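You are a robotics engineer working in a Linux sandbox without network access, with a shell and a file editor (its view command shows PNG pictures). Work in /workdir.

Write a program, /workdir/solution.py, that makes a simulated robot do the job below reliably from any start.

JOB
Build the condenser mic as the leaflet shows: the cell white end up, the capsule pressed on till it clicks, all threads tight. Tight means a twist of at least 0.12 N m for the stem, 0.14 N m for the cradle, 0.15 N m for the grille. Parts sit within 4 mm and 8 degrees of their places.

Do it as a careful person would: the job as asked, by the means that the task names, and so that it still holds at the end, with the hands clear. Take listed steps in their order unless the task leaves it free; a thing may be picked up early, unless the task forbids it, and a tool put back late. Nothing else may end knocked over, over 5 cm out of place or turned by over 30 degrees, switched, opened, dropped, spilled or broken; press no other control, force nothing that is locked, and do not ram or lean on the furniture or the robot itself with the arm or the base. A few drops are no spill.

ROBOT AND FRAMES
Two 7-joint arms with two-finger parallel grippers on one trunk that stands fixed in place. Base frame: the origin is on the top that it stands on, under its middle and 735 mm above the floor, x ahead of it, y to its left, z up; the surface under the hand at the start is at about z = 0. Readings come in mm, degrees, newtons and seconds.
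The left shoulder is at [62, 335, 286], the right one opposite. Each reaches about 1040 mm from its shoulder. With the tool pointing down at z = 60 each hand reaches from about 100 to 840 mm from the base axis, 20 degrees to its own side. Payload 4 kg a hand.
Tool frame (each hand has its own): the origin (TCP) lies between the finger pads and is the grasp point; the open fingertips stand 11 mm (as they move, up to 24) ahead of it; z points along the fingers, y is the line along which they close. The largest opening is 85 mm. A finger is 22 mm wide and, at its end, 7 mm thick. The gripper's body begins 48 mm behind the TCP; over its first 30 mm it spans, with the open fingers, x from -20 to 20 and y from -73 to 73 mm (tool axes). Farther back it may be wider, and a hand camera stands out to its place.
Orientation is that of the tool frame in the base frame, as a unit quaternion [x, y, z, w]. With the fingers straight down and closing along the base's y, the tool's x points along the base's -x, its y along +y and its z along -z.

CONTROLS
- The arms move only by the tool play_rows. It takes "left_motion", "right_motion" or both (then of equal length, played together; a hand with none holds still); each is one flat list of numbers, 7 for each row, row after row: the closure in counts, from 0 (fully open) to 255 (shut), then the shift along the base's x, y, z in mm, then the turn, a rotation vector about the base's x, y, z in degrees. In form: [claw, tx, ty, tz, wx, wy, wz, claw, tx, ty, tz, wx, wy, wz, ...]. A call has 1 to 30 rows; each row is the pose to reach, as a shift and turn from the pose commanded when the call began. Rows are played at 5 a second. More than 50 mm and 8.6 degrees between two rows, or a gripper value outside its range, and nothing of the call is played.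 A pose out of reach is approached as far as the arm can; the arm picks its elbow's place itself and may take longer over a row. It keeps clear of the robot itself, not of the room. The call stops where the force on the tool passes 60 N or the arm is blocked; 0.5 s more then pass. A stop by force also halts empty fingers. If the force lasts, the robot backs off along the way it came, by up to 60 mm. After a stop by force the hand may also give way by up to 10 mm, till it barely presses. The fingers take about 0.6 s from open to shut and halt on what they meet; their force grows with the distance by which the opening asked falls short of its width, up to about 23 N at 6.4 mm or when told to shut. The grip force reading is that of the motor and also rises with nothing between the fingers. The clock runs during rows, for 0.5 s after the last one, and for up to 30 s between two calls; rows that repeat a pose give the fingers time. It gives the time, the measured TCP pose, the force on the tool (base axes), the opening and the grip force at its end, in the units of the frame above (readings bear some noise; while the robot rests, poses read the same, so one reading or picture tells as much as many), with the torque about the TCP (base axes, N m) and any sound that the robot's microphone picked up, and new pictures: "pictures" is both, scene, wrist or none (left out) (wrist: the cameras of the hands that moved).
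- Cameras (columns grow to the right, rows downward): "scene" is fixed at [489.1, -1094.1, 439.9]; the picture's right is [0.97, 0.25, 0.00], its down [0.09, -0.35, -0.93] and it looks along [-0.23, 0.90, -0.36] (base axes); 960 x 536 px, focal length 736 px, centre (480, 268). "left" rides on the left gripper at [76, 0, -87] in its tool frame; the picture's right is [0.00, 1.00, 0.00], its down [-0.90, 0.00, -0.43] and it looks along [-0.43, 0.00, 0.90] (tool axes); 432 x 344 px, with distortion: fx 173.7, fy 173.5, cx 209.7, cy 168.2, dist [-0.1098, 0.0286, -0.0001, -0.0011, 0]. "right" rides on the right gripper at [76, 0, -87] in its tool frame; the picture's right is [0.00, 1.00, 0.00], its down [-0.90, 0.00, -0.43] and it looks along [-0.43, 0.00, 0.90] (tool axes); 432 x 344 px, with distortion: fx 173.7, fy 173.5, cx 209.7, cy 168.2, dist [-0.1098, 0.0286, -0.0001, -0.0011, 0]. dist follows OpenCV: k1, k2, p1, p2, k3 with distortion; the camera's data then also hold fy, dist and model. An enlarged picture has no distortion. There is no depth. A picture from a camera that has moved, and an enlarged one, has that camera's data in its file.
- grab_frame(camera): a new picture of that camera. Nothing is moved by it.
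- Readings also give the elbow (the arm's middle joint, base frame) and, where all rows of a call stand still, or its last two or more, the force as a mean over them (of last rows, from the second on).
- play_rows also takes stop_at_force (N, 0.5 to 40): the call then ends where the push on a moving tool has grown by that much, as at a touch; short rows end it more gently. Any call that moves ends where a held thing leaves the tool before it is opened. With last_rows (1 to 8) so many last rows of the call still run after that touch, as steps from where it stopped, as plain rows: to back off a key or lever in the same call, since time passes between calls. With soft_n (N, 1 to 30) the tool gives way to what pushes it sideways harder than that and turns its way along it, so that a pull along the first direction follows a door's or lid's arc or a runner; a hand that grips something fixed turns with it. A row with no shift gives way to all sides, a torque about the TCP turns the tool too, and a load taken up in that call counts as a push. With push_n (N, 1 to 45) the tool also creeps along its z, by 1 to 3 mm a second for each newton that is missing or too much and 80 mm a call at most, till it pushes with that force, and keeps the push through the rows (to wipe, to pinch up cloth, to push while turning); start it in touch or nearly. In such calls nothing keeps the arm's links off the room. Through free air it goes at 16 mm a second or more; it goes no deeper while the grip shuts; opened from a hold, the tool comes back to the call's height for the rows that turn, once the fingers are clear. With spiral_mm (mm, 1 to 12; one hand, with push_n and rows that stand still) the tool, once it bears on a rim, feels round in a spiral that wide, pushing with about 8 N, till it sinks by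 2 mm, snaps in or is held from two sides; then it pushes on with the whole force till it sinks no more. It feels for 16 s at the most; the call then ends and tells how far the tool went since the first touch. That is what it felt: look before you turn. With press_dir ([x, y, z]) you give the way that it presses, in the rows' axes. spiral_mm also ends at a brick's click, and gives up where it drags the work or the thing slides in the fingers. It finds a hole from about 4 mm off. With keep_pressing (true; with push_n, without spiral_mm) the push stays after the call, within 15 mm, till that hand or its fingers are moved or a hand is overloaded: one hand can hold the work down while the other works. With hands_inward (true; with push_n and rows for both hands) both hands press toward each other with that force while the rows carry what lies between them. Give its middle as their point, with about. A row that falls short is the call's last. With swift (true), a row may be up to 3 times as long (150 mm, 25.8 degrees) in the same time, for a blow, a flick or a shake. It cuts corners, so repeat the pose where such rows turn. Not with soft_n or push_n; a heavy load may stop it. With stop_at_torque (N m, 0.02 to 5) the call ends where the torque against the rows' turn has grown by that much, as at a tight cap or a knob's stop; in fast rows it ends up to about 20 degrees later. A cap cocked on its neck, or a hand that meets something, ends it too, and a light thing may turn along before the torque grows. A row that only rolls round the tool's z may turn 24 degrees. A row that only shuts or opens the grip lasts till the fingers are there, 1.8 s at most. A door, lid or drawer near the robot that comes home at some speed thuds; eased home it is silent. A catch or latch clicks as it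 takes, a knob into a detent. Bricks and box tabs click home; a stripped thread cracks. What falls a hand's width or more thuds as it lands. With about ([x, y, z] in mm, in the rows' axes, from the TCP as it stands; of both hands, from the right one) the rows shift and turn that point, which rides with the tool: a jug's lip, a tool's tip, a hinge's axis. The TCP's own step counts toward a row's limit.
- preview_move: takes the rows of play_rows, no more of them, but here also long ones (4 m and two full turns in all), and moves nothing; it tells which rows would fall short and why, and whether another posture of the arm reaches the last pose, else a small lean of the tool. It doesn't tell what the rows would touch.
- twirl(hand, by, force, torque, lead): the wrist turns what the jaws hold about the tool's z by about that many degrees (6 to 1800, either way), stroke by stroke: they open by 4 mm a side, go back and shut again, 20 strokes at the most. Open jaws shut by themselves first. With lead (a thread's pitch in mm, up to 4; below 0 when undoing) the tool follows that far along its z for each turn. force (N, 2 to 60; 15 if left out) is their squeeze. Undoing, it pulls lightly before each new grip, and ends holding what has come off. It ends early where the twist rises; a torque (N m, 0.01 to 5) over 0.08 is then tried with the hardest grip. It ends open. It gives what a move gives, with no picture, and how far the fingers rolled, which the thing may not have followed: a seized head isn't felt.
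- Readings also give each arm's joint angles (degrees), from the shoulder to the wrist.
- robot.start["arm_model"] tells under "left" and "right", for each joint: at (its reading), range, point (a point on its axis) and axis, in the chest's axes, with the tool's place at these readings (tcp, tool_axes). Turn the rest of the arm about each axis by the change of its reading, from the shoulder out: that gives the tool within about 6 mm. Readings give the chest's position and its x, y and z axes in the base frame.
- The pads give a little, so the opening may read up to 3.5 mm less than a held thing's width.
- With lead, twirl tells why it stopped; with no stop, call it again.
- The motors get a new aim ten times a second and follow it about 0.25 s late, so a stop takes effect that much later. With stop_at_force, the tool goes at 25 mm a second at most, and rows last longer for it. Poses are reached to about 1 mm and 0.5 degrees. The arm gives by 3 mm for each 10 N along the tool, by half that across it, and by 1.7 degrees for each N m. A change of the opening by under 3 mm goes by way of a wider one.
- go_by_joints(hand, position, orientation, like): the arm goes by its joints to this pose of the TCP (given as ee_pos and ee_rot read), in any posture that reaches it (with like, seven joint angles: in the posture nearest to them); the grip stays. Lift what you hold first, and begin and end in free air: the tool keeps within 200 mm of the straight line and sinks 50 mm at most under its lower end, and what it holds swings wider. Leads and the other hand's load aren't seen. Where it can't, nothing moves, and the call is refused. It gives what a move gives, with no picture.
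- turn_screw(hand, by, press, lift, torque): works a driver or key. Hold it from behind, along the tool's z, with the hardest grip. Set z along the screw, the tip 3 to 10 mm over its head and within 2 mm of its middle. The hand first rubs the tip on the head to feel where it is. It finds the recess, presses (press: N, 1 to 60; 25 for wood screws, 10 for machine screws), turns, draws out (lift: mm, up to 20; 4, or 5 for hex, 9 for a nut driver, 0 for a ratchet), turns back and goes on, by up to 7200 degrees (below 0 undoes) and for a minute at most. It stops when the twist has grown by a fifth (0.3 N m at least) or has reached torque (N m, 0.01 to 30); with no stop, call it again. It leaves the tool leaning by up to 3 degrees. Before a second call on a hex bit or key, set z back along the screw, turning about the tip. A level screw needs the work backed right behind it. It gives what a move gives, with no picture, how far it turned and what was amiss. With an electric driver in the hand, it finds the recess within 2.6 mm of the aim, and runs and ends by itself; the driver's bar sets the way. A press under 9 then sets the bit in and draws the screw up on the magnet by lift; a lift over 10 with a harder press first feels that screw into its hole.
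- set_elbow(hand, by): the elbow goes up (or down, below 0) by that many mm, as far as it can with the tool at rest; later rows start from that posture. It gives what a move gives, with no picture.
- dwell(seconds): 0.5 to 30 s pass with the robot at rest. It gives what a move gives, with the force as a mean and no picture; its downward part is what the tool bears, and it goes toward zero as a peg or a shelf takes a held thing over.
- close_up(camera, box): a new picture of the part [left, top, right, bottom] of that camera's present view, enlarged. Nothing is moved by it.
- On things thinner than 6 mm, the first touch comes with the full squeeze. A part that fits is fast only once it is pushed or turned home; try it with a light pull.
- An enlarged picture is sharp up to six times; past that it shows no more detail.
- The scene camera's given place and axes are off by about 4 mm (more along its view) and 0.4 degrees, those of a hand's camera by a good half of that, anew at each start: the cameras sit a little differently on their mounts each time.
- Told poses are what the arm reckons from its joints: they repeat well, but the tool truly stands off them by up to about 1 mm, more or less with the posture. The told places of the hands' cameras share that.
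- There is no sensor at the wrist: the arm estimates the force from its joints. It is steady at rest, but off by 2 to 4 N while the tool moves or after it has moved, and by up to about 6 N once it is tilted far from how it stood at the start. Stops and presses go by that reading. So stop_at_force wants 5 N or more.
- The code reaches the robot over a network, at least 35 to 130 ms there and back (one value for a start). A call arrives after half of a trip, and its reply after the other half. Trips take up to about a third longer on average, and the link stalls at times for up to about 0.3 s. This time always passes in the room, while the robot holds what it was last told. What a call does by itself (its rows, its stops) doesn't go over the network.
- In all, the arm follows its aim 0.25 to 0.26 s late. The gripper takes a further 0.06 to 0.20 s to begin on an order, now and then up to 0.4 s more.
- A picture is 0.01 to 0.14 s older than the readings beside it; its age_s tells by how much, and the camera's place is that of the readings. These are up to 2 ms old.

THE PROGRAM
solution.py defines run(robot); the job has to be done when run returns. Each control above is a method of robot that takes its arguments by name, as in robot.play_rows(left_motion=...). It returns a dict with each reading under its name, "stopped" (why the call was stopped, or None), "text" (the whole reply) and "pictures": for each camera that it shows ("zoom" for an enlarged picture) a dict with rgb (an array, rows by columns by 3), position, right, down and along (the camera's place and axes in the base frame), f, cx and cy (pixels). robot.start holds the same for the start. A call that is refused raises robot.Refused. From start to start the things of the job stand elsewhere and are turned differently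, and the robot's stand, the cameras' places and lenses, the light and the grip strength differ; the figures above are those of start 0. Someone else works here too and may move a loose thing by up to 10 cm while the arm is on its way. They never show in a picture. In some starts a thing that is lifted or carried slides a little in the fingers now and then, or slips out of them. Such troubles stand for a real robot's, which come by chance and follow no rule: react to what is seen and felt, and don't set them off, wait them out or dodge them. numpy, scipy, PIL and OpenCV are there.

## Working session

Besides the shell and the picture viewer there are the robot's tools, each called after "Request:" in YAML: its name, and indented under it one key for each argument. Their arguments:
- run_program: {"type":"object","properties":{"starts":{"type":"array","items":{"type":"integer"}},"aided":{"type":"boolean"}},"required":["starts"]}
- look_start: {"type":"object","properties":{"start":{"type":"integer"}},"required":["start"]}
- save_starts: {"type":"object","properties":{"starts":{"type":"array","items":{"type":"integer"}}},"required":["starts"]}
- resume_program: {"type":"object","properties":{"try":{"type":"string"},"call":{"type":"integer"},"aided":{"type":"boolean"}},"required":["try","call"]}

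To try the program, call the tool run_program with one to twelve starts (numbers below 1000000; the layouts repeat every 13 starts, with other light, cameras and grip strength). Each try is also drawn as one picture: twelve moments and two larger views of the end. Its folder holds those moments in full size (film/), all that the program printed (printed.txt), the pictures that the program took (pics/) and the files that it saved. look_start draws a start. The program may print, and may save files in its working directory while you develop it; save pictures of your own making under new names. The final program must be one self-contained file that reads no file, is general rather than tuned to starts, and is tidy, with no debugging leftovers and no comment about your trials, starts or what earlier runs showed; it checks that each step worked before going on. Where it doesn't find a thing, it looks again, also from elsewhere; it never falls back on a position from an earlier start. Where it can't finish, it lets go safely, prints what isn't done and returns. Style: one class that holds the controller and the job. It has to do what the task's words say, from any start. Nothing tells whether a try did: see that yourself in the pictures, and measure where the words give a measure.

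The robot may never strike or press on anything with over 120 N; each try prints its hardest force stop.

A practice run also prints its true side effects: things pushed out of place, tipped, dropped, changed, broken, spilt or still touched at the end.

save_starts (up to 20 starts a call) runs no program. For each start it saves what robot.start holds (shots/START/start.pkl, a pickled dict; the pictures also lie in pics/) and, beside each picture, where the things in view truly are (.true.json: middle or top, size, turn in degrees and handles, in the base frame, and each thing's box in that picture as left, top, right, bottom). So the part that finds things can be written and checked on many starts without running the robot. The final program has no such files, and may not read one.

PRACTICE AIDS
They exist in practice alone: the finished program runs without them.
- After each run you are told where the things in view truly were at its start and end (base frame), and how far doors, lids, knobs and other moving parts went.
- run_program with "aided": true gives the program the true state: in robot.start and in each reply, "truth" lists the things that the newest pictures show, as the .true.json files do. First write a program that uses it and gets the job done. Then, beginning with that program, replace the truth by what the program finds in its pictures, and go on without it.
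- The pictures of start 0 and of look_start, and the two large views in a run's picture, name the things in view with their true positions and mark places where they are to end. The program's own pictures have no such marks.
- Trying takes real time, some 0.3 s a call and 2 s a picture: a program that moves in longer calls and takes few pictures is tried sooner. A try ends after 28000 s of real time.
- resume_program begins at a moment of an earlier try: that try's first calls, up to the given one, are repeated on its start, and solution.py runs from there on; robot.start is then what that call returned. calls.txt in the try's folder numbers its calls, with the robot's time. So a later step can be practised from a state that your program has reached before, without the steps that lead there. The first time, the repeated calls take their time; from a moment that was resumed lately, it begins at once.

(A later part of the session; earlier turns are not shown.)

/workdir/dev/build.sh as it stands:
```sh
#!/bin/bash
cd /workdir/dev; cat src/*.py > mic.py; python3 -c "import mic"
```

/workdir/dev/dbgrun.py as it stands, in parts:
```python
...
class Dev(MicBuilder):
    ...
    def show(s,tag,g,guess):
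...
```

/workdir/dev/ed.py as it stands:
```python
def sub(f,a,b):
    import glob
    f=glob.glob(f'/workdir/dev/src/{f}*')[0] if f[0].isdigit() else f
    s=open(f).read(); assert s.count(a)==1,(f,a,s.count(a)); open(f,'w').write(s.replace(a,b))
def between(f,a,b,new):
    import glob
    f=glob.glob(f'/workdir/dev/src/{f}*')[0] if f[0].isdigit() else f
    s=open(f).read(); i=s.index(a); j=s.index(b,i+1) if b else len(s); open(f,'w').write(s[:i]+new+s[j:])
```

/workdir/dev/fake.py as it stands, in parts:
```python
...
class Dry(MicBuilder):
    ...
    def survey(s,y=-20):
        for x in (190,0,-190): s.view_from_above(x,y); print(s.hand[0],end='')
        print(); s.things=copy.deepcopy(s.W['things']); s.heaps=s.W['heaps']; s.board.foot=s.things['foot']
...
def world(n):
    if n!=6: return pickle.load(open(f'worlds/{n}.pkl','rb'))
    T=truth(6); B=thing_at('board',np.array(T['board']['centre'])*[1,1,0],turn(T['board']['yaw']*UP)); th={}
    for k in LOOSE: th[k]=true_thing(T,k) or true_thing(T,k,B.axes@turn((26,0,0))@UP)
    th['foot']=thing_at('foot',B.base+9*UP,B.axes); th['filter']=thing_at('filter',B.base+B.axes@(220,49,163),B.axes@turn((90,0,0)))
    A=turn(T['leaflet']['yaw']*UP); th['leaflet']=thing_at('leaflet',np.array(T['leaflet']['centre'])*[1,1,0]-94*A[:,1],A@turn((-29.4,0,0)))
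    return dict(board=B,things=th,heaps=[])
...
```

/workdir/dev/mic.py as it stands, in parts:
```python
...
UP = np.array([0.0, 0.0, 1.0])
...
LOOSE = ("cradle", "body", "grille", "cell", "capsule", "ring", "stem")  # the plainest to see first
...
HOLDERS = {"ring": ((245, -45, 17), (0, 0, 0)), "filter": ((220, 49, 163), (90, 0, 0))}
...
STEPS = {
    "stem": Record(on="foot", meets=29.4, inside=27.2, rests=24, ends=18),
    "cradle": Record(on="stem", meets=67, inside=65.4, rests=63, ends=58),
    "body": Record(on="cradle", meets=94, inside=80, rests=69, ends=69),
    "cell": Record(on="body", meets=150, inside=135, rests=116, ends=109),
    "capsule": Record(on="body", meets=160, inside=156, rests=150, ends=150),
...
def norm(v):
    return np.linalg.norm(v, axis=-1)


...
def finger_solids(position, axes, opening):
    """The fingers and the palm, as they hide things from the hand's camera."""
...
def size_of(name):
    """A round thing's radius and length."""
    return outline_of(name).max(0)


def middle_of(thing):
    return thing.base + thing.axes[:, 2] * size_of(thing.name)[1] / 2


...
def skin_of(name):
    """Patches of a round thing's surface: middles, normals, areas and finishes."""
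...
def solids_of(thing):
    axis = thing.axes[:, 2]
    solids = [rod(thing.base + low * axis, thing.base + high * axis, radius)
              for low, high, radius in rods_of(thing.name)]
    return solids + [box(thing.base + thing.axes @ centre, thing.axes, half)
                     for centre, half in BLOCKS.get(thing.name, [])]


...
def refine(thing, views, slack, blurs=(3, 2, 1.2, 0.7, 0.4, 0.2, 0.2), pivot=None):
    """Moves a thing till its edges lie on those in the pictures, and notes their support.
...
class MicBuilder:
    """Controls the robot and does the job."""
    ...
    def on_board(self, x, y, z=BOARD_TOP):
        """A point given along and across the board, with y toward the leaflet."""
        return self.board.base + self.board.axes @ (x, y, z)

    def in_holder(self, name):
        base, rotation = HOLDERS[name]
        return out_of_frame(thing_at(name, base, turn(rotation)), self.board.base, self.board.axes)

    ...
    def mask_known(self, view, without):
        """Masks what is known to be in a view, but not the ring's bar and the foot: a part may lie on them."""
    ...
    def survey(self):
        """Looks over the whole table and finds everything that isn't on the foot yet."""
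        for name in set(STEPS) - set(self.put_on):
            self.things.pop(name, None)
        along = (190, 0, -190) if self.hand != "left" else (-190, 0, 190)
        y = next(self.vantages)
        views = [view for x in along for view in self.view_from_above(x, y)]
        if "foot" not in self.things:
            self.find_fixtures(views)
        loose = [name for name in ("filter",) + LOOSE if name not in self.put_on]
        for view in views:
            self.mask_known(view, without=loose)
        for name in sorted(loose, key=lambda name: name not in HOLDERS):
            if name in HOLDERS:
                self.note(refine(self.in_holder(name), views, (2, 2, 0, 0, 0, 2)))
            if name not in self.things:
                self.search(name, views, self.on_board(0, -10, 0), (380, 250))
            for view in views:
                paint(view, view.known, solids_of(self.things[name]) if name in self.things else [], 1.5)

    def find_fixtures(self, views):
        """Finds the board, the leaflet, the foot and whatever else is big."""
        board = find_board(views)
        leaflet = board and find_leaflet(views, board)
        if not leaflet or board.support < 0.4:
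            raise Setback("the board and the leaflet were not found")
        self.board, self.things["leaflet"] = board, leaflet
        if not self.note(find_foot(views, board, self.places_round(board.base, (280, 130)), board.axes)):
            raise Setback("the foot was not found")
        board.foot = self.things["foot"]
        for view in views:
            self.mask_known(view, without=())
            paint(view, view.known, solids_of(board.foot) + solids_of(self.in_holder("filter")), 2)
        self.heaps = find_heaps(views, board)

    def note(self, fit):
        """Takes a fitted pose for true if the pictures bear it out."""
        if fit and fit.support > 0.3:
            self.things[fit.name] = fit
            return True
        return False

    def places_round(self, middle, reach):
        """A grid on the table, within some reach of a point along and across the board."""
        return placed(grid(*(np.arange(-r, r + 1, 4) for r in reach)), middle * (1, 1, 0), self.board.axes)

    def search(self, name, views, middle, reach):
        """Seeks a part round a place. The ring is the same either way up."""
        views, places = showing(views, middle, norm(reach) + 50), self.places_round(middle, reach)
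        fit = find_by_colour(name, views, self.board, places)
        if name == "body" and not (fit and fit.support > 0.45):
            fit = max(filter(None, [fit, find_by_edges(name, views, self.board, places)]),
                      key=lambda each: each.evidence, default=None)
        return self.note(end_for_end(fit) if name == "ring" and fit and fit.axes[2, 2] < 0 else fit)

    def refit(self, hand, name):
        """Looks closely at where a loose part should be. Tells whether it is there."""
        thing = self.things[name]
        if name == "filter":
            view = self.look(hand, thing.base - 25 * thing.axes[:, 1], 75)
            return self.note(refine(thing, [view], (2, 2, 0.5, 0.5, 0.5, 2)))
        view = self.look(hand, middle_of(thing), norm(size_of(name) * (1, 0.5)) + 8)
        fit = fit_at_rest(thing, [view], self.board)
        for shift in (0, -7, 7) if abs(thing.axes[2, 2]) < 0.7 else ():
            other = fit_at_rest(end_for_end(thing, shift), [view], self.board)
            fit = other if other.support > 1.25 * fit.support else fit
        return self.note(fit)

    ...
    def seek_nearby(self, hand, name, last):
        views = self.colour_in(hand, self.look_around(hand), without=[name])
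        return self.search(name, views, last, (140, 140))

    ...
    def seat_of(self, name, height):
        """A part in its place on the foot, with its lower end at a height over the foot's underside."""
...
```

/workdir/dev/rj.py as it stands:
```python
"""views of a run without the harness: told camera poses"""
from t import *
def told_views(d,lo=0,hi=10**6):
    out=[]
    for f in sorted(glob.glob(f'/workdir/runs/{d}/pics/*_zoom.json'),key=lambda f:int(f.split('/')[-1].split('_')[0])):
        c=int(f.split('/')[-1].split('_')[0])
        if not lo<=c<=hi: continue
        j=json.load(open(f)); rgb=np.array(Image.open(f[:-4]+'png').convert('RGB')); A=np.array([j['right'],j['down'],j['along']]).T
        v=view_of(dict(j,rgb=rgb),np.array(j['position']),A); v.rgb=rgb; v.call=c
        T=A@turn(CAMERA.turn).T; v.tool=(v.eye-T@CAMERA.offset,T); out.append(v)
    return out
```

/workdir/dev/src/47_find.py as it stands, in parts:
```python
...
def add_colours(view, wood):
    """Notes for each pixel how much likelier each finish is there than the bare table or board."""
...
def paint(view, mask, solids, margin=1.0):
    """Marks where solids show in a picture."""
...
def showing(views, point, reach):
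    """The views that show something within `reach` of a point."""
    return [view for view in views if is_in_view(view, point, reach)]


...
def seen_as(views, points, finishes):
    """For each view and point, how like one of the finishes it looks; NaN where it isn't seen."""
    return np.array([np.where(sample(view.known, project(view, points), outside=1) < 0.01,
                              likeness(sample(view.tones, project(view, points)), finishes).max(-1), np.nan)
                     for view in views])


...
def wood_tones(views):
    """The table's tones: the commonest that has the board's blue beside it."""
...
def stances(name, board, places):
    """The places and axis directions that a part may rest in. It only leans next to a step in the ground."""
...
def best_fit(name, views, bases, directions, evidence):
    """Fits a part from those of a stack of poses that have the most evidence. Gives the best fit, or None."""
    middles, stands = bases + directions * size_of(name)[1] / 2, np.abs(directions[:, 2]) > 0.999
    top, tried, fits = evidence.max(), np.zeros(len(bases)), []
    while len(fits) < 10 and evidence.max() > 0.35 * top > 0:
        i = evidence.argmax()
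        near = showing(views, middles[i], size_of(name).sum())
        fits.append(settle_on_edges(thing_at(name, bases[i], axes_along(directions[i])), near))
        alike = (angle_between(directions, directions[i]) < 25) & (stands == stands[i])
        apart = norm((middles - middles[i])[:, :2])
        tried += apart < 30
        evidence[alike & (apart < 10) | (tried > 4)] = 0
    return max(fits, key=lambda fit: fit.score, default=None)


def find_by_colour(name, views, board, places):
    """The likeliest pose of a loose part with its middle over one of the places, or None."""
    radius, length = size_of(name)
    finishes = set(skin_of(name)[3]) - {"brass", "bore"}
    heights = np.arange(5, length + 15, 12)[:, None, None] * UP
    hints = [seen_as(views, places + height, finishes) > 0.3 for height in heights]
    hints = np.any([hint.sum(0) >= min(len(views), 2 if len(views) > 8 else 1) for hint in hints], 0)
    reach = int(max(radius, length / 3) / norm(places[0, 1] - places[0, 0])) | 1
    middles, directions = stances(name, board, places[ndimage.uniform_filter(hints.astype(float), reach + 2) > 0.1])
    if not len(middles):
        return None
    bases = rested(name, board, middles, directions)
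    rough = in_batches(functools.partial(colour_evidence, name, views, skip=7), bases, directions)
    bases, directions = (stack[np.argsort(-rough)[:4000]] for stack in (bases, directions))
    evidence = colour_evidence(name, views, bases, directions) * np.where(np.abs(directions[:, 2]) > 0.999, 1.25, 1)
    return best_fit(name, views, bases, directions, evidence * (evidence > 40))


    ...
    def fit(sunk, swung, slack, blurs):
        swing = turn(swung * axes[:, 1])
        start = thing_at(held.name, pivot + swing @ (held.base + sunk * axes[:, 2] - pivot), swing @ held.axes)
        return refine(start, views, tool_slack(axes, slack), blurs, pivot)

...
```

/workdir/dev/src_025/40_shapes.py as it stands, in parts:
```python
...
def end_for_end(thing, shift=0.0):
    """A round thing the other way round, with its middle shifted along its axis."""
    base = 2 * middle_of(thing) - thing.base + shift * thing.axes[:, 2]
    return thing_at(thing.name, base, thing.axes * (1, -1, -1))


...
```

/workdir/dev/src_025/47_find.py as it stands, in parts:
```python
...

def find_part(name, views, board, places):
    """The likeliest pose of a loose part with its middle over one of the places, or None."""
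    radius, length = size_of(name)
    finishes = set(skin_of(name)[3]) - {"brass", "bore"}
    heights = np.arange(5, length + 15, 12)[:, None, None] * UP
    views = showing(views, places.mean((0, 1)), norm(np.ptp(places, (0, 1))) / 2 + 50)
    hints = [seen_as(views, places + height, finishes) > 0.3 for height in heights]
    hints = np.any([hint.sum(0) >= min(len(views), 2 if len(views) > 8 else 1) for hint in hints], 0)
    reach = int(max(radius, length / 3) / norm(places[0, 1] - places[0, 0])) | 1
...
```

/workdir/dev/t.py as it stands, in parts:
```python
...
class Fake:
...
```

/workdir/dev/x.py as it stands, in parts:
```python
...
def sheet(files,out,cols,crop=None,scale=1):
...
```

```bash
cd /workdir/dev; export OMP_NUM_THREADS=1 OPENBLAS_NUM_THREADS=1; rm -rf src_edges; cp -r src src_edges; cp src_025/*.py src/; python3 - <<'E'
from ed import *
between('47','def find_part(','    if not len(middles):','''def hinted_places(name, views, places):
    """Those of a grid of places where a part's own colours show."""
    radius, length = size_of(name)
    finishes = set(skin_of(name)[3]) - {"brass", "bore"}
    heights = np.arange(5, length + 15, 12)[:, None, None] * UP
    hints = [seen_as(views, places + height, finishes) > 0.3 for height in heights]
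    hints = np.any([hint.sum(0) >= min(len(views), 2 if len(views) > 8 else 1) for hint in hints], 0)
    reach = int(max(radius, length / 3) / norm(places[0, 1] - places[0, 0])) | 1
    return places[ndimage.uniform_filter(hints.astype(float), reach + 2) > 0.1]


def find_part(name, views, board, places):
    """The likeliest pose of a loose part with its middle over one of the places, or None."""
    radius, length = size_of(name)
    middles, directions = stances(name, board, places)
''')
sub('47','''    return max(fits, key=lambda fit: fit.score, default=None)
''','''    best = max(fits, key=lambda fit: fit.score, default=None)
    return best
''') if 0 else None
between('60','    def search(','    def refit(','''    def search(self, name, views, middle, reach):
        """Seeks a part round a place: where its own colours show, and else everywhere."""
        views, places = showing(views, middle, norm(reach) + 50), self.places_round(middle, reach)
        return bool(views) and any(self.note(find_part(name, views, self.board, some))
                                   for some in (hinted_places(name, views, places), places[::2, ::2].reshape(-1, 3)))

''')
E
./build.sh; sed -n '/^def stances/,/^def find_foot/p' src/47_find.py
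cat > t6.py <<'E'
from rj import *
from fake import world
W=world(6); m=MicBuilder(Fake(6)); m.board=W['board']; m.things=W['things']; m.board.foot=m.things['foot']
for n in('stem','cradle'): m.things[n]=m.seat_of(n,STEPS[n].ends); m.put_on.append(n)
V=[v for v in told_views('025_start45',250,380) if v.f>200]
for k in range(0,54,18):
    G=V[k:k+18]; wood=wood_tones(G)
    for v in G:
        paint(v,v.blind,finger_solids(*v.tool,85)); add_colours(v,wood); m.mask_known(v,without=LOOSE[1:6]+('filter',)); paint(v,v.known,solids_of(m.things['filter'])+solids_of(m.things['ring']),1.5)
    m.things.pop('body',0); t=time.time(); r=m.search('body',G,m.on_board(0,-10,0),(380,250)); g=m.things.get('body'); print(r,g and (middle_of(g),g.axes[:,2],round(g.support,2),round(g.evidence),round(g.score)),f'{time.time()-t:.1f}s',flush=True)
import resource; print(resource.getrusage(0).ru_maxrss/1e3)
E
python3 t6.py; sed -n 225,250p ../runs/025_start45/calls.txt | cut -c1-120; ls ../runs/025_start45
```

```text
def stances(name, board, places):
    """The places and axis directions that a part may rest in. It only leans next to a step in the ground."""
    anywhere = [UP, -UP, *ring_of(24), *unit(ring_of(16) + 0.3 * UP), *unit(ring_of(16) - 0.3 * UP)]
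    leaning = [side * turn(lean * way) @ UP for side in (1, -1) for lean in (14, 27) for way in ring_of(4)]
    around = ground_height(board, places[:, None] + (size_of(name)[0] + 4) * ring_of(24))
    kinds = (places, anywhere), (places[around.max(1) > ground_height(board, places)], leaning)
    return (np.vstack([np.repeat(where, len(ways), 0) for where, ways in kinds]),
            np.vstack([np.tile(ways, (len(where), 1)) for where, ways in kinds]) @ board.axes.T)


def settle_on_edges(guess, views):
    """Fits a part as it stands on flat ground, or freely where it lies or leans, and scores it."""
    is_standing = abs(guess.axes[2, 2]) > 0.999
    slack = (5, 5, 0.5, 0, 0, 0) if is_standing else (5, 5, 2, 8, 8, 8)
    fitted = refine(guess, views, slack, (3, 2, 1.2, 0.7, 0.4))
    colours = colour_evidence(guess.name, views, fitted.base[None], fitted.axes[None, :, 2])[0]
    fitted.score = (colours + 8 * fitted.evidence) * (1 if fitted.axes[2, 2] > 0.99999 else 0.92)
    return fitted


def hinted_places(name, views, places):
    """Those of a grid of places where a part's own colours show."""
    radius, length = size_of(name)
    finishes = set(skin_of(name)[3]) - {"brass", "bore"}
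    heights = np.arange(5, length + 15, 12)[:, None, None] * UP
    hints = [seen_as(views, places + height, finishes) > 0.3 for height in heights]
    hints = np.any([hint.sum(0) >= min(len(views), 2 if len(views) > 8 else 1) for hint in hints], 0)
    reach = int(max(radius, length / 3) / norm(places[0, 1] - places[0, 0])) | 1
    return places[ndimage.uniform_filter(hints.astype(float), reach + 2) > 0.1]


def find_part(name, views, board, places):
    """The likeliest pose of a loose part with its middle over one of the places, or None."""
    radius, length = size_of(name)
    middles, directions = stances(name, board, places)
    if not len(middles):
        return None
    bases, rough = np.zeros_like(middles), np.zeros(len(middles))
    for some in np.array_split(np.arange(len(middles)), len(middles) // 2000 + 1):
        bases[some] = resting_bases(name, board, middles[some], axes_along(directions[some]))
        rough[some] = colour_evidence(name, views, bases[some], directions[some], skip=7)
    likeliest = np.argsort(-rough)[:4000]
    middles, directions, bases = middles[likeliest], directions[likeliest], bases[likeliest]
    evidence, fits = colour_evidence(name, views, bases, directions), []
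    evidence *= np.where(np.abs(directions[:, 2]) > 0.999, 1.25, 1)
    top, tried = evidence.max(), np.zeros(len(middles))
    while len(fits) < 10 and evidence.max() > max(0.35 * top, 40):
        i = evidence.argmax()
        near = showing(views, middles[i], length + radius)
        fits.append(settle_on_edges(thing_at(name, bases[i], axes_along(directions[i])), near))
        alike = (angle_between(directions, directions[i]) < 25) & (
            (np.abs(directions[:, 2]) > 0.999) == (abs(directions[i, 2]) > 0.999))
        apart = norm(middles - middles[i])
        tried += apart < 30
        evidence[alike & (apart < 10) | (tried > 4)] = 0
    return max(fits, key=lambda fit: fit.score, default=None)


def find_foot(views, board, places, axes):
True (array([ 119.61, -228.59,   22.05]), array([-1.  ,  0.  , -0.04]), np.float64(0.52), 367, 7431) 20.5s
False None 19.3s
False None 22.3s
636.76
225 341.1 s go_by_joints
226 341.1 s close_up
227 341.2 s close_up
228 341.3 s close_up
229 341.4 s close_up
230 341.5 s close_up
231 341.6 s close_up
232 341.7 s close_up
233 343.0 s play_rows
234 345.5 s go_by_joints
235 345.5 s close_up
236 345.6 s close_up
237 345.7 s close_up
238 345.8 s close_up
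239 345.9 s close_up
240 346.0 s close_up
241 349.6 s go_by_joints
242 352.1 s go_by_joints
243 352.8 s play_rows
244 355.7 s go_by_joints
245 358.6 s go_by_joints
246 358.6 s close_up
247 358.7 s close_up
248 358.8 s close_up
249 358.9 s close_up
250 359.0 s close_up
calls.txt
film
film.png
pics
printed.txt
solution.py
```

```bash
cd /workdir/runs; grep -h -B6 -A3 "SETBACK.*\(between the fingers\|amiss\)" 02[0-4]*/log.txt | cut -c1-190 | head -120; grep -c "SETBACK.*\(between the fingers\|amiss\)" 02[0-4]*/log.txt | grep -v ":0"
```

```text
[422 t=540 rt=863]   inspect ring sup 0.47 d [-0.25  0.03  0.44] rot 0.0 tilt 0.0 truth err [-0.01  0.07  0.42] tilt 0
[422 t=540 rt=863]   TRUE {'ring': ([336.0, -229.0, 150.0], 0, -105.0), 'foot': ([337.0, -230.0, 29.0], 0, -46.0)}
[422 t=540 rt=865] PLAN grille right cost 137 tilt 21 slant 68 (array([180., -45.,   9.]), array([0., 0., 1.]))
[426 t=551 rt=874]   fit_at_rest grille sup 0.36 d [ 0.43  0.79 -1.93] rot 7.4 tilt 81.5 truth err [1.24 1.01 2.18] tilt 90
[428 t=552 rt=875]   fit_at_rest grille sup 0.37 d [ 0.66  0.31 -3.69] rot 7.8 tilt 73.7 truth err [1.2  1.04 1.72] tilt 90
[435 t=561 rt=882]   closed right grille 40.0 22.6 dF [-0.3 -0.5 -0.7]
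[435 t=561 rt=882] SETBACK the grille is not between the fingers
[437 t=564 rt=886] PLAN grille right cost 100 tilt 29 slant 45 (array([-220.,  -45.,    9.]), array([0., 0., 1.]))
[440 t=577 rt=895]   fit_at_rest grille sup 0.31 d [-1.48 -1.25 -0.28] rot 2.5 tilt 75.9 truth err [-0.41 -0.7   0.53] tilt 90
[445 t=580 rt=899]   fit_at_rest grille sup 0.30 d [ 0.29 -0.08 -2.79] rot 4.7 tilt 72.0 truth err [-1.19 -0.35 -0.64] tilt 90
--
[438 t=596 rt=947] PLAN ring right cost 26 tilt 0 slant 0 
[442 t=608 rt=958]   fit_at_rest ring sup 0.78 d [-0.86  1.4  -0.04] rot 0.0 tilt 0.0 truth err [ 0.87 -0.59  0.42] tilt 0
[447 t=612 rt=962]   fit_at_rest ring sup 0.80 d [ 0.09  0.18 -0.03] rot 0.0 tilt 0.0 truth err [ 0.96 -0.41  0.39] tilt 0
[454 t=620 rt=968]   closed right ring 42.4 25.9 dF [ 0.1 -0.1 -0.1]
[458 t=625 rt=974]   ! go_by_joints stopped (right hand): the held thing left the tool; the commanded pose is now the measured one ['heard: thud'] {}
[458 t=625 rt=974] SETBACK the right arm was stopped on its way: stopped (right hand): the held thing left the tool; the commanded pose is now the measured one
[459 t=625 rt=975] SETBACK the ring is not between the fingers
[485 t=647 rt=1009]   note filter True 0.62 [219.  46. 163.] tilt 0 [ 1.28  0.36 58.8 ]
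[485 t=647 rt=1009]   note ring False 0.13 [248. -49.  19.] tilt 0 [ 35.98 -57.61   8.08]
[485 t=647 rt=1010]   note ring True 0.73 [182. -32.  13.] tilt 0 [0.86 0.56 1.97]
[485 t=647 rt=1011]   note grille True 0.53 [ 101. -162.   25.] tilt 0 [ 1.43  0.07 -0.44]
[485 t=647 rt=1011] PLAN ring right cost 27 tilt 0 slant 0 
[489 t=659 rt=1020]   fit_at_rest ring sup 0.55 d [-1.06 -0.98 -0.1 ] rot 0.0 tilt 0.0 truth err [-0.2  -0.42  1.87] tilt 0
[494 t=663 rt=1024]   fit_at_rest ring sup 0.55 d [ 0.04 -0.18 -0.15] rot 0.0 tilt 0.0 truth err [-0.16 -0.6   1.72] tilt 0
[501 t=670 rt=1031]   closed right ring 0.0 18.8 dF [1.7 0.  5.5]
[501 t=670 rt=1031] SETBACK the ring is not between the fingers
[503 t=673 rt=1036] PLAN ring right cost 24 tilt 0 slant 0 
[506 t=675 rt=1039]   fit_at_rest ring sup 0.23 d [-1.66  0.43 -0.  ] rot 0.0 tilt 0.0 truth err [ 5.18 -1.17  1.72] tilt 0
[506 t=675 rt=1039]   note ring False 0.23 [180. -35.  13.] tilt 0 [ 5.18 -1.17  1.72]
--
left_torque: [0.11, -0.08, -0.31]
left_opening: 85.2
left_grasp_force: 0.1
left_joint angles: [62.0, -5.0, -1.5, 35.1, -0.2, 14.8, 99.9 38.26434565977592
[83 t=129 rt=239] SETBACK the filter did not go in
[87 t=131 rt=244]   fit_filter_in_hand filter sup 0.00 d [ 0.05 -0.04  0.5 ] rot 0.0 tilt 0.1 truth err [-2.76  2.34 59.58] tilt 3
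[87 t=131 rt=244] SETBACK the filter sits amiss in the fingers
[91 t=134 rt=248]   fit_filter_in_hand filter sup 0.00 d [ 0.26 -0.04  0.23] rot 0.2 tilt 0.3 truth err [-3.74  2.45 58.51] tilt 3
[91 t=134 rt=248] SETBACK the filter sits amiss in the fingers
[95 t=136 rt=252]   fit_filter_in_hand filter sup 0.00 d [ 0.28 -0.01  0.76] rot 0.0 tilt 0.1 truth err [-2.52  2.28 58.44] tilt 3
[95 t=136 rt=252] SETBACK the filter sits amiss in the fingers
[99 t=139 rt=256]   fit_filter_in_hand filter sup 0.00 d [0.29 0.03 0.5 ] rot 0.1 tilt 0.2 truth err [-3.33  2.46 59.08] tilt 4
[99 t=139 rt=256] SETBACK the filter sits amiss in the fingers
[103 t=141 rt=261]   fit_filter_in_hand filter sup 0.00 d [ 0.57 -0.24  0.77] rot 0.1 tilt 0.2 truth err [-2.83  2.17 58.85] tilt 4
[103 t=141 rt=261] SETBACK the filter sits amiss in the fingers
[103 t=141 rt=261] END []
[103 t=141 rt=261] rss 345.548 cpu 30.584518823
--
[344 t=495 rt=758]   fit_at_rest cell sup 0.57 d [ 0.45  0.2  -0.  ] rot 0.0 tilt 0.0 truth err [-0.06 -0.39  0.35] tilt 0
[344 t=495 rt=759] PLAN cell left cost 12 tilt 0 slant 0 
[348 t=500 rt=764]   fit_at_rest cell sup 0.58 d [-0.23  0.11  0.  ] rot 0.0 tilt 0.0 truth err [-0.29 -0.28  0.35] tilt 0
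[353 t=504 rt=769]   fit_at_rest cell sup 0.57 d [ 0.11 -0.19 -0.  ] rot 0.0 tilt 0.0 truth err [-0.17 -0.47  0.35] tilt 0
[360 t=512 rt=777]   closed left cell 14.1 22.8 dF [-0.5  0.   0.1]
[365 t=519 rt=789]   fit_in_hand cell sup 0.20 d [ 0.24 -0.15 -0.01] rot 0.2 tilt 0.3 truth err [-0.6  -0.18 12.54] tilt 1
[365 t=519 rt=789] SETBACK the cell sits amiss in the fingers
[368 t=521 rt=792]   fit_in_hand cell sup 0.20 d [ 0.28 -0.11 -0.02] rot 0.3 tilt 0.3 truth err [-0.28 -0.05 12.63] tilt 1
[368 t=521 rt=792] SETBACK the cell sits amiss in the fingers
[372 t=530 rt=803]   fit_in_hand cell sup 0.17 d [ 0.05 -0.33  0.  ] rot 0.3 tilt 0.3 truth err [-0.14  0.06 13.05] tilt 1
[377 t=539 rt=810]   ! play_rows stopped in row 24 (left hand): the force on the tool changed by as much as was asked; the commanded pose now lies on the row's line, as far along as the tool
[382 t=544 rt=815]   fit_at_rest cell sup 0.60 d [-0.04 -0.53  0.  ] rot 0.0 tilt 0.0 truth err [-0.47 -0.05  0.35] tilt 0
--
[36 t=30 rt=106]   note stem True 0.45 [189. 119.  13.] tilt 89 [-0.63  2.74  2.71]
[36 t=30 rt=132] PLAN stem right cost 185 tilt 23 slant 82 (array([-140.,    5.,   19.]), array([0.7, 0.7, 0. ]))
[41 t=69 rt=164]   fit_at_rest stem sup 0.56 d [ 2.36 -2.66 -2.19] rot 1.9 tilt 89.5 truth err [1.16 0.63 0.52] tilt 91
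[46 t=72 rt=168]   fit_at_rest stem sup 0.59 d [-0.48 -0.24  0.  ] rot 0.1 tilt 89.5 truth err [0.66 0.42 0.52] tilt 91
[53 t=79 rt=175]   closed right stem 18.8 42.0 dF [0.7 0.1 0.8]
[55 t=81 rt=178]   ! play_rows stopped in row 2 (right hand): the held thing left the tool; the commanded pose is now the measured one [] {'right': [1.9, -1.5, 1.7]}
[55 t=81 rt=178] SETBACK the stem is not between the fingers
[81 t=96 rt=205]   note filter True 0.53 [218.  44. 164.] tilt 0 [ 0.21  2.15 59.63]
[81 t=96 rt=205]   note ring True 0.63 [246. -46.  20.] tilt 0 [2.56 0.76 0.95]
[81 t=96 rt=207]   note cradle True 0.69 [-248.   10.   27.] tilt 0 [ 0.31  1.21 -0.36]
--
[111 t=151 rt=282]   fit_at_rest stem sup 0.38 d [ 0.91  0.2  -0.  ] rot 0.4 tilt 90.0 truth err [0.09 0.15 0.21] tilt 93
[111 t=151 rt=284] PLAN stem left cost 104 tilt 37 slant 53 (array([-140.,  -45.,    9.]), array([0., 0., 1.]))
[114 t=162 rt=294]   fit_at_rest stem sup 0.42 d [ 0.61 -0.35 -0.  ] rot 0.5 tilt 90.0 truth err [0.71 0.03 0.21] tilt 93
[119 t=166 rt=298]   fit_at_rest stem sup 0.42 d [-0.38  0.08  0.  ] rot 0.2 tilt 90.0 truth err [0.32 0.2  0.21] tilt 93
[126 t=172 rt=306]   closed left stem 18.8 42.1 dF [-0.2  0.  -0.2]
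[129 t=186 rt=321]   ! go_by_joints stopped (left hand): the held thing left the tool; the commanded pose is now the measured one [] {}
[129 t=186 rt=321] SETBACK the stem is not between the fingers
[160 t=222 rt=372]   note filter True 0.55 [219.  43. 162.] tilt 0 [ 0.68  0.36 58.35]
[160 t=222 rt=373]   note ring True 0.59 [245. -47.  20.] tilt 0 [1.7  0.07 0.85]
[160 t=222 rt=374]   note cradle True 0.68 [-247.    9.   28.] tilt 0 [0.64 0.   0.6 ]
--
[362 t=503 rt=779]   inspect capsule sup 0.65 d [ 0.16 -0.24  1.1 ] rot 0.0 tilt 0.0 truth err [-0.25 -0.12  0.52] tilt 0
[362 t=503 rt=779]   TRUE {'capsule': ([276.0, -199.0, 169.0], 0, 128.0), 'foot': ([276.0, -199.0, 29.0], 0, -91.0)}
[362 t=503 rt=783] PLAN ring right cost 85 tilt 14 slant 14 
[367 t=516 rt=793]   fit_at_rest ring sup 0.67 d [ 0.19  0.09 -0.03] rot 0.0 tilt 0.0 truth err [ 0.25 -0.47  1.18] tilt 0
[372 t=520 rt=798]   fit_at_rest ring sup 0.71 d [-0.31  0.07 -0.04] rot 0.0 tilt 0.0 truth err [-0.06 -0.4   1.14] tilt 0
[379 t=527 rt=806]   closed right ring 0.0 18.4 dF [-0.6 -0.5  1.5]
[379 t=527 rt=806] SETBACK the ring is not between the fingers
[381 t=529 rt=813] PLAN ring right cost 83 tilt 14 slant 14 
[384 t=535 rt=818]   fit_at_rest ring sup 0.66 d [ 2.52 -1.92 -0.03] rot 0.0 tilt 0.0 truth err [-0.54 -0.32  1.11] tilt 0
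[389 t=539 rt=822]   fit_at_rest ring sup 0.75 d [-0.04  0.44 -0.03] rot 0.0 tilt 0.0 truth err [-0.59  0.12  1.08] tilt 0
[395 t=546 rt=827]   ! play_rows stopped in row 1 (right hand): the held thing left the tool; the commanded pose is now the measured one [] {'right': [-2.0, 0.0, 2.2]}
[396 t=546 rt=827]   closed right ring 0.0 18.8 dF [-1.  -0.1  0.1]
[396 t=546 rt=827] SETBACK the ring is not between the fingers
[398 t=549 rt=832] PLAN ring right cost 78 tilt 14 slant 14 
[401 t=554 rt=836]   fit_at_rest ring sup 0.70 d [-3.3  -3.13 -0.03] rot 0.0 tilt 0.0 truth err [ 0.11 -0.01  1.05] tilt 0
[406 t=558 rt=839]   fit_at_rest ring sup 0.69 d [-0.04 -0.13 -0.04] rot 0.0 tilt 0.0 truth err [ 0.07 -0.14  1.01] tilt 0
[413 t=566 rt=847]   closed right ring 0.0 15.7 dF [ 0.8 -1.1  1. ]
[413 t=566 rt=847] SETBACK the ring is not between the fingers
[415 t=568 rt=853] PLAN ring right cost 73 tilt 14 slant 14 
[418 t=572 rt=857]   fit_at_rest ring sup 0.28 d [ 2.39 -1.35  0.  ] rot 0.0 tilt 0.0 truth err [0.46 0.51 1.02] tilt 21
[418 t=572 rt=857]   note ring False 0.28 [251. -44.  20.] tilt 0 [0.46 0.51 1.02]
--
[270 t=410 rt=704]   note body True 0.69 [-205.   19.   49.] tilt 0 [ 0.33 -0.82 -0.53]
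[270 t=410 rt=704] SETBACK mount the body was not where it had been
[272 t=415 rt=707] PLAN body right cost 15 tilt 0 slant 0 
[275 t=419 rt=712]   fit_at_rest body sup 0.69 d [0.25 1.07 0.05] rot 0.0 tilt 0.0 truth err [ 0.58  0.25 -0.48] tilt 0
[280 t=422 rt=716]   fit_at_rest body sup 0.69 d [-0.29 -0.12  0.01] rot 0.0 tilt 0.0 truth err [ 0.29  0.12 -0.48] tilt 0
[287 t=431 rt=725]   closed right body 41.2 38.3 dF [-0.9 -0.3  1. ]
[289 t=433 rt=728] SETBACK mount the body is not between the fingers
[315 t=453 rt=758]   note filter True 0.58 [221.  44. 163.] tilt 0 [ 1.43 -0.49 59.  ]
[315 t=453 rt=758]   note ring True 0.68 [246. -46.  19.] tilt 0 [ 1.23  0.17 -0.05]
[315 t=453 rt=761]   note body True 0.73 [-206.   20.   51.] tilt 0 [0.38 1.69 0.52]
--
[454 t=618 rt=939]   inspect capsule sup 0.67 d [-0.26  0.21  1.06] rot 0.0 tilt 0.0 truth err [-0.72  0.27  0.61] tilt 0
[454 t=618 rt=939] inspect capsule True   TRUE {'capsule': ([275.0, -200.0, 169.0], 0, -175.0), 'foot': ([275.0, -200.0, 29.0], 0, -91.0)}
[454 t=618 rt=945] PLAN ring right cost 98 tilt 14 slant 14 
020_start0/log.txt:1
020_start8/log.txt:2
021_start8/log.txt:5
023_start11/log.txt:2
023_start12/log.txt:2
023_start6/log.txt:3
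024_start3/log.txt:1
024_start6/log.txt:1
```

```bash
cd /workdir/dev; export OMP_NUM_THREADS=1 OPENBLAS_NUM_THREADS=1; cat > t7.py <<'E'
from rj import *
from fake import world
import mic
W=world(6); m=MicBuilder(Fake(6)); m.board=W['board']; m.things=W['things']; m.board.foot=m.things['foot']
for n in('stem','cradle'): m.things[n]=m.seat_of(n,STEPS[n].ends); m.put_on.append(n)
so=mic.settle_on_edges
def dbg(g,v):
    f=so(g,v); print('     fit',middle_of(f).round(),f.axes[:,2].round(1),round(f.support,2),round(f.evidence),round(f.score)); return f
mic.settle_on_edges=dbg
ims=[]
for lo,hi in((250,283),(283,309),(309,336)):
    G=[v for v in told_views('025_start45',lo,hi) if v.f>200][-18:]; wood=wood_tones(G); print(len(G),G[0].call,G[-1].call)
    for v in G:
        paint(v,v.blind,finger_solids(*v.tool,85)); add_colours(v,wood); m.mask_known(v,without=LOOSE[1:6]+('filter',)); paint(v,v.known,solids_of(m.things['filter'])+solids_of(m.things['ring']),1.5)
    places=m.places_round(m.on_board(0,-10,0),(380,250)); name='body'; radius,length=size_of(name)
    finishes = set(skin_of(name)[3]) - {"brass", "bore"}
    heights = np.arange(5, length + 15, 12)[:, None, None] * UP
    H = [seen_as(G, places + height, finishes) > 0.3 for height in heights]
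    h2 = np.any([hint.sum(0) >= 2 for hint in H], 0); h1=np.any([hint.sum(0) >= 1 for hint in H], 0)
    wide=ndimage.uniform_filter(h2*21.**2,21)>8
    im=np.zeros(h2.shape+(3,),np.uint8); im[wide]=(0,0,120); im[h1]=(120,120,0); im[h2]=255
    i=np.unravel_index(norm((places-[120,-229,0])[...,:2]).argmin(),places.shape[:2]); im[i]=(255,0,0); ims.append(im[::-1])
    t=time.time(); print(wide.sum()); g=find_part(name,G,m.board,places[::2,::2][wide[::2,::2]]); print(g and (middle_of(g),g.support),time.time()-t)
sheet(ims,'/tmp/a.png',3,scale=2)
E
python3 t7.py
```

```text
18 256 282
1202
     fit [ 166. -293.   23.] [ 0.2 -1.   0. ] 0.19 -83 4726
     fit [ 158. -298.   21.] [ 0.4 -0.9  0. ] 0.23 -21 4844
     fit [ 120. -229.   22.] [-1.  0. -0.] 0.52 367 7431
     fit [ 140. -355.   21.] [ 0.9  0.5 -0.1] 0.15 -164 3406
     fit [ 164. -308.   24.] [ 0.2 -1.  -0.1] 0.17 -97 3898
     fit [ 142. -292.   21.] [-1.  -0.2  0.1] 0.17 -92 3773
     fit [ 117. -242.   22.] [-0.9  0.4 -0. ] 0.18 -100 3787
     fit [ 149. -305.   18.] [ 0.6 -0.8 -0.1] 0.16 -126 3477
     fit [ 111. -251.   24.] [-0.9  0.5 -0.1] 0.19 -71 3635
     fit [ 127. -253.   30.] [ 0.7 -0.7 -0.2] 0.12 -169 2883
(array([ 119.61, -228.59,   22.05]), np.float64(0.5242108629845998)) 2.37717866897583
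18 286 307
1016
     fit [ 167. -300.   29.] [ 0.5 -0.8  0. ] 0.2 -66 4881
     fit [ 158. -306.   26.] [ 0.5 -0.8  0. ] 0.18 -92 4207
     fit [ 167. -309.   23.] [ 0. -1. -0.] 0.22 -39 4476
     fit [ 186. -299.   49.] [ 0.  0. -1.] 0.12 -148 2884
     fit [ 165. -299.   40.] [ 0.  0. -1.] 0.15 -113 2795
     fit [ 152. -298.   20.] [ 0.5 -0.9 -0.2] 0.21 -54 4081
     fit [ 159. -378.   29.] [ 0.5  0.8 -0.3] 0.14 -157 3001
     fit [ 150. -372.   28.] [ 0.7  0.6 -0.3] 0.14 -147 2694
     fit [ 160. -335.   32.] [-0.3 -0.9  0.2] 0.1 -181 2433
     fit [ 140. -354.   30.] [ 0.8  0.4 -0.4] 0.16 -128 2909
(array([ 166.83, -299.93,   29.08]), np.float64(0.2014916242410753)) 1.3555424213409424
18 311 332
1066
     fit [ 143. -367.   29.] [ 0.7  0.7 -0.3] 0.12 -193 3859
     fit [ 166. -308.   21.] [ 0.2 -1.  -0.1] 0.16 -124 4285
     fit [ 138. -361.   29.] [ 0.9  0.3 -0.3] 0.15 -155 4095
     fit [ 141. -354.   29.] [ 0.9  0.4 -0.3] 0.14 -162 3564
     fit [ 151. -360.   26.] [ 0.7  0.7 -0.2] 0.11 -209 3268
     fit [ 166. -307.   40.] [ 0.  0. -1.] 0.14 -115 2997
     fit [ 127. -371.   22.] [-0.6  0.8  0.1] 0.08 -251 2677
     fit [ 158. -307.   28.] [ 0.7 -0.7  0.1] 0.14 -161 3241
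     fit [ 125. -388.   41.] [ 0.  0. -1.] 0.03 -255 1818
     fit [ 150. -305.   22.] [ 0.2 -1.   0. ] 0.14 -143 3176
(array([ 165.93, -308.02,   20.62]), np.float64(0.15534360181583334)) 1.7291700839996338
```

View /tmp/a.png

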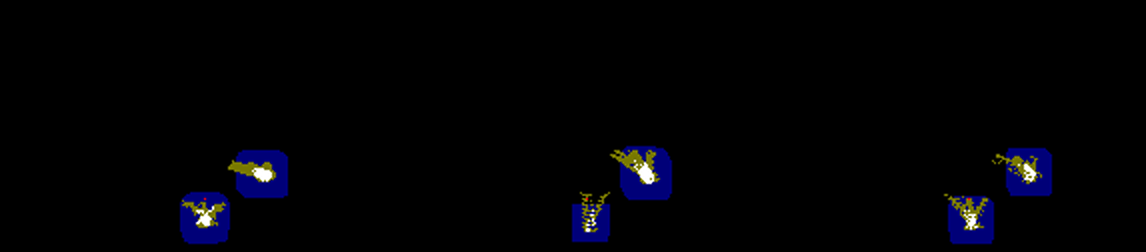

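```bash
cd /workdir/dev; export OMP_NUM_THREADS=1 OPENBLAS_NUM_THREADS=1; python3 - <<'E'
from ed import *
between('60','        loose = [name for name in ("filter",) + LOOSE','    def find_fixtures(','''        loose = [name for name in LOOSE + ("filter",) if name not in self.put_on]
        for view in views:
            self.mask_known(view, without=loose)
        for name in set(loose) & set(HOLDERS):
            self.note(refine(self.in_holder(name), views, (2, 2, 0, 0, 0, 2)))
        for is_thorough, name in itertools.product((False, True), loose):
            if name not in self.things:
                found = [solid for part in set(loose) & set(self.things) for solid in solids_of(self.things[part])]
                for view in views:
                    paint(view, view.known, found, 1.5)
                self.search(name, views, self.on_board(0, -10, 0), (380, 250), is_thorough)

''')
between('60','    def search(','    def refit(','''    def search(self, name, views, middle, reach, is_thorough):
        """Seeks a part round a place: thoroughly, or only where its own colours show."""
        views, places = showing(views, middle, norm(reach) + 50), self.places_round(middle, reach)
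        places = places[::2, ::2].reshape(-1, 3) if is_thorough else hinted_places(name, views, places)
        fit = find_part(name, views, self.board, places)
        is_reversed = name == "ring" and fit and fit.axes[2, 2] < 0  # the ring is the same either way up
        return self.note(end_for_end(fit) if is_reversed else fit)

''')
sub('60','''        return self.search(name, views, last, (140, 140))''','''        return any(self.search(name, views, last, (140, 140), is_thorough) for is_thorough in (False, True))''')
E
./build.sh; grep -n "def end_for_end" -A4 src/40_shapes.py
cat > t6.py <<'E'
from rj import *
from fake import world
class Re(MicBuilder):
    def view_from_above(s,x,y):
        G=s.groups.pop(0); wood=s.woodt
        for v in G: paint(v,v.blind,finger_solids(*v.tool,85)); add_colours(v,wood)
        return G
    def note(s,g):
        r=super().note(g); print('   ',g and (g.name,middle_of(g).round(),g.axes[:,2].round(1),round(g.support,2),round(g.evidence))); return r
for lo,hi in((250,283),(283,309),(309,336)):
    W=world(6); m=Re(Fake(6)); m.board=W['board']; m.things=W['things']; m.board.foot=m.things['foot']
    for n in('stem','cradle'): m.things[n]=m.seat_of(n,STEPS[n].ends); m.put_on.append(n)
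    G=[v for v in told_views('025_start45',lo,hi) if v.f>200][-18:]; m.woodt=wood_tones(G); m.groups=[G[:6],G[6:12],G[12:]]
    t=time.time(); m.survey(); print(list(m.things),time.time()-t)
import resource; print(resource.getrusage(0).ru_maxrss/1e3)
E
python3 t6.py
```

```text
38:def end_for_end(thing, shift=0.0):
39-    """A round thing the other way round, with its middle shifted along its axis."""
40-    base = 2 * middle_of(thing) - thing.base + shift * thing.axes[:, 2]
41-    return thing_at(thing.name, base, thing.axes * (1, -1, -1))
42-
    ('filter', array([ 320., -420.,  163.]), array([-1., -0.,  0.]), np.float64(0.4), 323)
    ('ring', array([ 230., -445.,   19.]), array([0., 0., 1.]), np.float64(0.55), 622)
    ('body', array([ 165., -316.,   18.]), array([-0. , -1. , -0.1]), np.float64(0.18), -90)
    ('grille', array([ 156., -274.,   24.]), array([0., 0., 1.]), np.float64(0.51), 380)
    ('cell', array([ 351., -442.,   34.]), array([0., 0., 1.]), np.float64(0.4), 85)
    ('capsule', array([ 171., -343.,   13.]), array([-0.4, -0. ,  0.9]), np.float64(0.55), 248)
    ('body', array([ 120., -229.,   22.]), array([-1.,  0., -0.]), np.float64(0.52), 367)
['cradle', 'stem', 'foot', 'leaflet', 'filter', 'ring', 'grille', 'cell', 'capsule', 'body'] 28.544551849365234
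    ('filter', array([ 320., -421.,  163.]), array([-1.,  0.,  0.]), np.float64(0.47), 536)
    ('ring', array([ 229., -448.,   19.]), array([0., 0., 1.]), np.float64(0.62), 432)
    ('body', array([ 157., -324.,   41.]), array([-0.7, -0.6,  0.3]), np.float64(0.11), -154)
    ('grille', array([ 156., -279.,   24.]), array([0., 0., 1.]), np.float64(0.6), 508)
    ('cell', array([ 351., -443.,   35.]), array([0., 0., 1.]), np.float64(0.58), 460)
    ('capsule', array([ 171., -347.,   13.]), array([-0.4, -0.1,  0.9]), np.float64(0.56), 255)
    ('body', array([ 136., -360.,   22.]), array([-0.7,  0.7, -0.2]), np.float64(0.11), -171)
['cradle', 'stem', 'foot', 'leaflet', 'filter', 'ring', 'grille', 'cell', 'capsule'] 29.963185787200928
    ('filter', array([ 319., -422.,  163.]), array([-1.,  0.,  0.]), np.float64(0.44), 613)
    ('ring', array([ 229., -447.,   19.]), array([0., 0., 1.]), np.float64(0.58), 379)
    ('body', array([ 151., -360.,   26.]), array([ 0.7,  0.7, -0.2]), np.float64(0.11), -209)
    ('grille', array([ 156., -278.,   23.]), array([0., 0., 1.]), np.float64(0.58), 474)
    ('cell', array([ 350., -444.,   34.]), array([0., 0., 1.]), np.float64(0.49), 160)
    ('capsule', array([ 171., -346.,   12.]), array([-0.3, -0.1,  0.9]), np.float64(0.53), 229)
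    ('body', array([ 122., -376.,   21.]), array([-1. ,  0.2, -0. ]), np.float64(0.06), -230)
['cradle', 'stem', 'foot', 'leaflet', 'filter', 'ring', 'grille', 'cell', 'capsule'] 29.901777029037476
335.152
```

```bash
cd /workdir/dev; export OMP_NUM_THREADS=1 OPENBLAS_NUM_THREADS=1; python3 - <<'E'
from ed import *
between('47','def hinted_places(','def find_part(','''def hinted_places(name, views, places, is_thorough):
    """Those of a grid of places where a part's own colours show or, to be thorough, show anywhere near."""
    (radius, length), spacing = size_of(name), norm(places[0, 1] - places[0, 0])
    finishes = set(skin_of(name)[3]) - {"brass", "bore"}
    heights = np.arange(5, length + 15, 12)[:, None, None] * UP
    hints = np.max([np.sum(seen_as(views, places + height, finishes) > 0.3, 0) for height in heights], 0)
    if is_thorough:
        near = ndimage.maximum_filter(ndimage.binary_opening(hints), int((length + 20) / spacing))
        return places[::2, ::2][near[::2, ::2]]
    reach = int(max(radius, length / 3) / spacing) | 1
    return places[ndimage.uniform_filter(np.float64(hints > (len(views) > 8)), reach + 2) > 0.1]


''')
between('60','    def search(','    def refit(','''    def search(self, name, views, middle, reach, is_thorough):
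        """Seeks a part round a place. The ring is the same either way up."""
        views, places = showing(views, middle, norm(reach) + 50), self.places_round(middle, reach)
        fit = views and find_part(name, views, self.board, hinted_places(name, views, places, is_thorough))
        return self.note(end_for_end(fit) if name == "ring" and fit and fit.axes[2, 2] < 0 else fit)

''')
E
./build.sh; python3 t6.py | grep -v "filter\|ring'\|cell'"
```

```text
    ('body', array([ 165., -316.,   18.]), array([-0. , -1. , -0.1]), np.float64(0.18), -90)
    ('grille', array([ 156., -274.,   24.]), array([0., 0., 1.]), np.float64(0.51), 380)
    ('capsule', array([ 171., -343.,   13.]), array([-0.4, -0. ,  0.9]), np.float64(0.55), 248)
    ('body', array([ 120., -229.,   22.]), array([-1.,  0., -0.]), np.float64(0.52), 367)
    ('body', array([ 157., -324.,   41.]), array([-0.7, -0.6,  0.3]), np.float64(0.11), -154)
    ('grille', array([ 156., -279.,   24.]), array([0., 0., 1.]), np.float64(0.6), 508)
    ('capsule', array([ 171., -347.,   13.]), array([-0.4, -0.1,  0.9]), np.float64(0.56), 255)
    ('body', array([ 118., -233.,   20.]), array([-1.,  0.,  0.]), np.float64(0.57), 307)
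    ('body', array([ 151., -360.,   26.]), array([ 0.7,  0.7, -0.2]), np.float64(0.11), -209)
    ('grille', array([ 156., -278.,   23.]), array([0., 0., 1.]), np.float64(0.58), 474)
    ('capsule', array([ 171., -346.,   12.]), array([-0.3, -0.1,  0.9]), np.float64(0.53), 229)
    ('body', array([ 119., -233.,   20.]), array([-1.,  0., -0.]), np.float64(0.57), 426)
333.076
```

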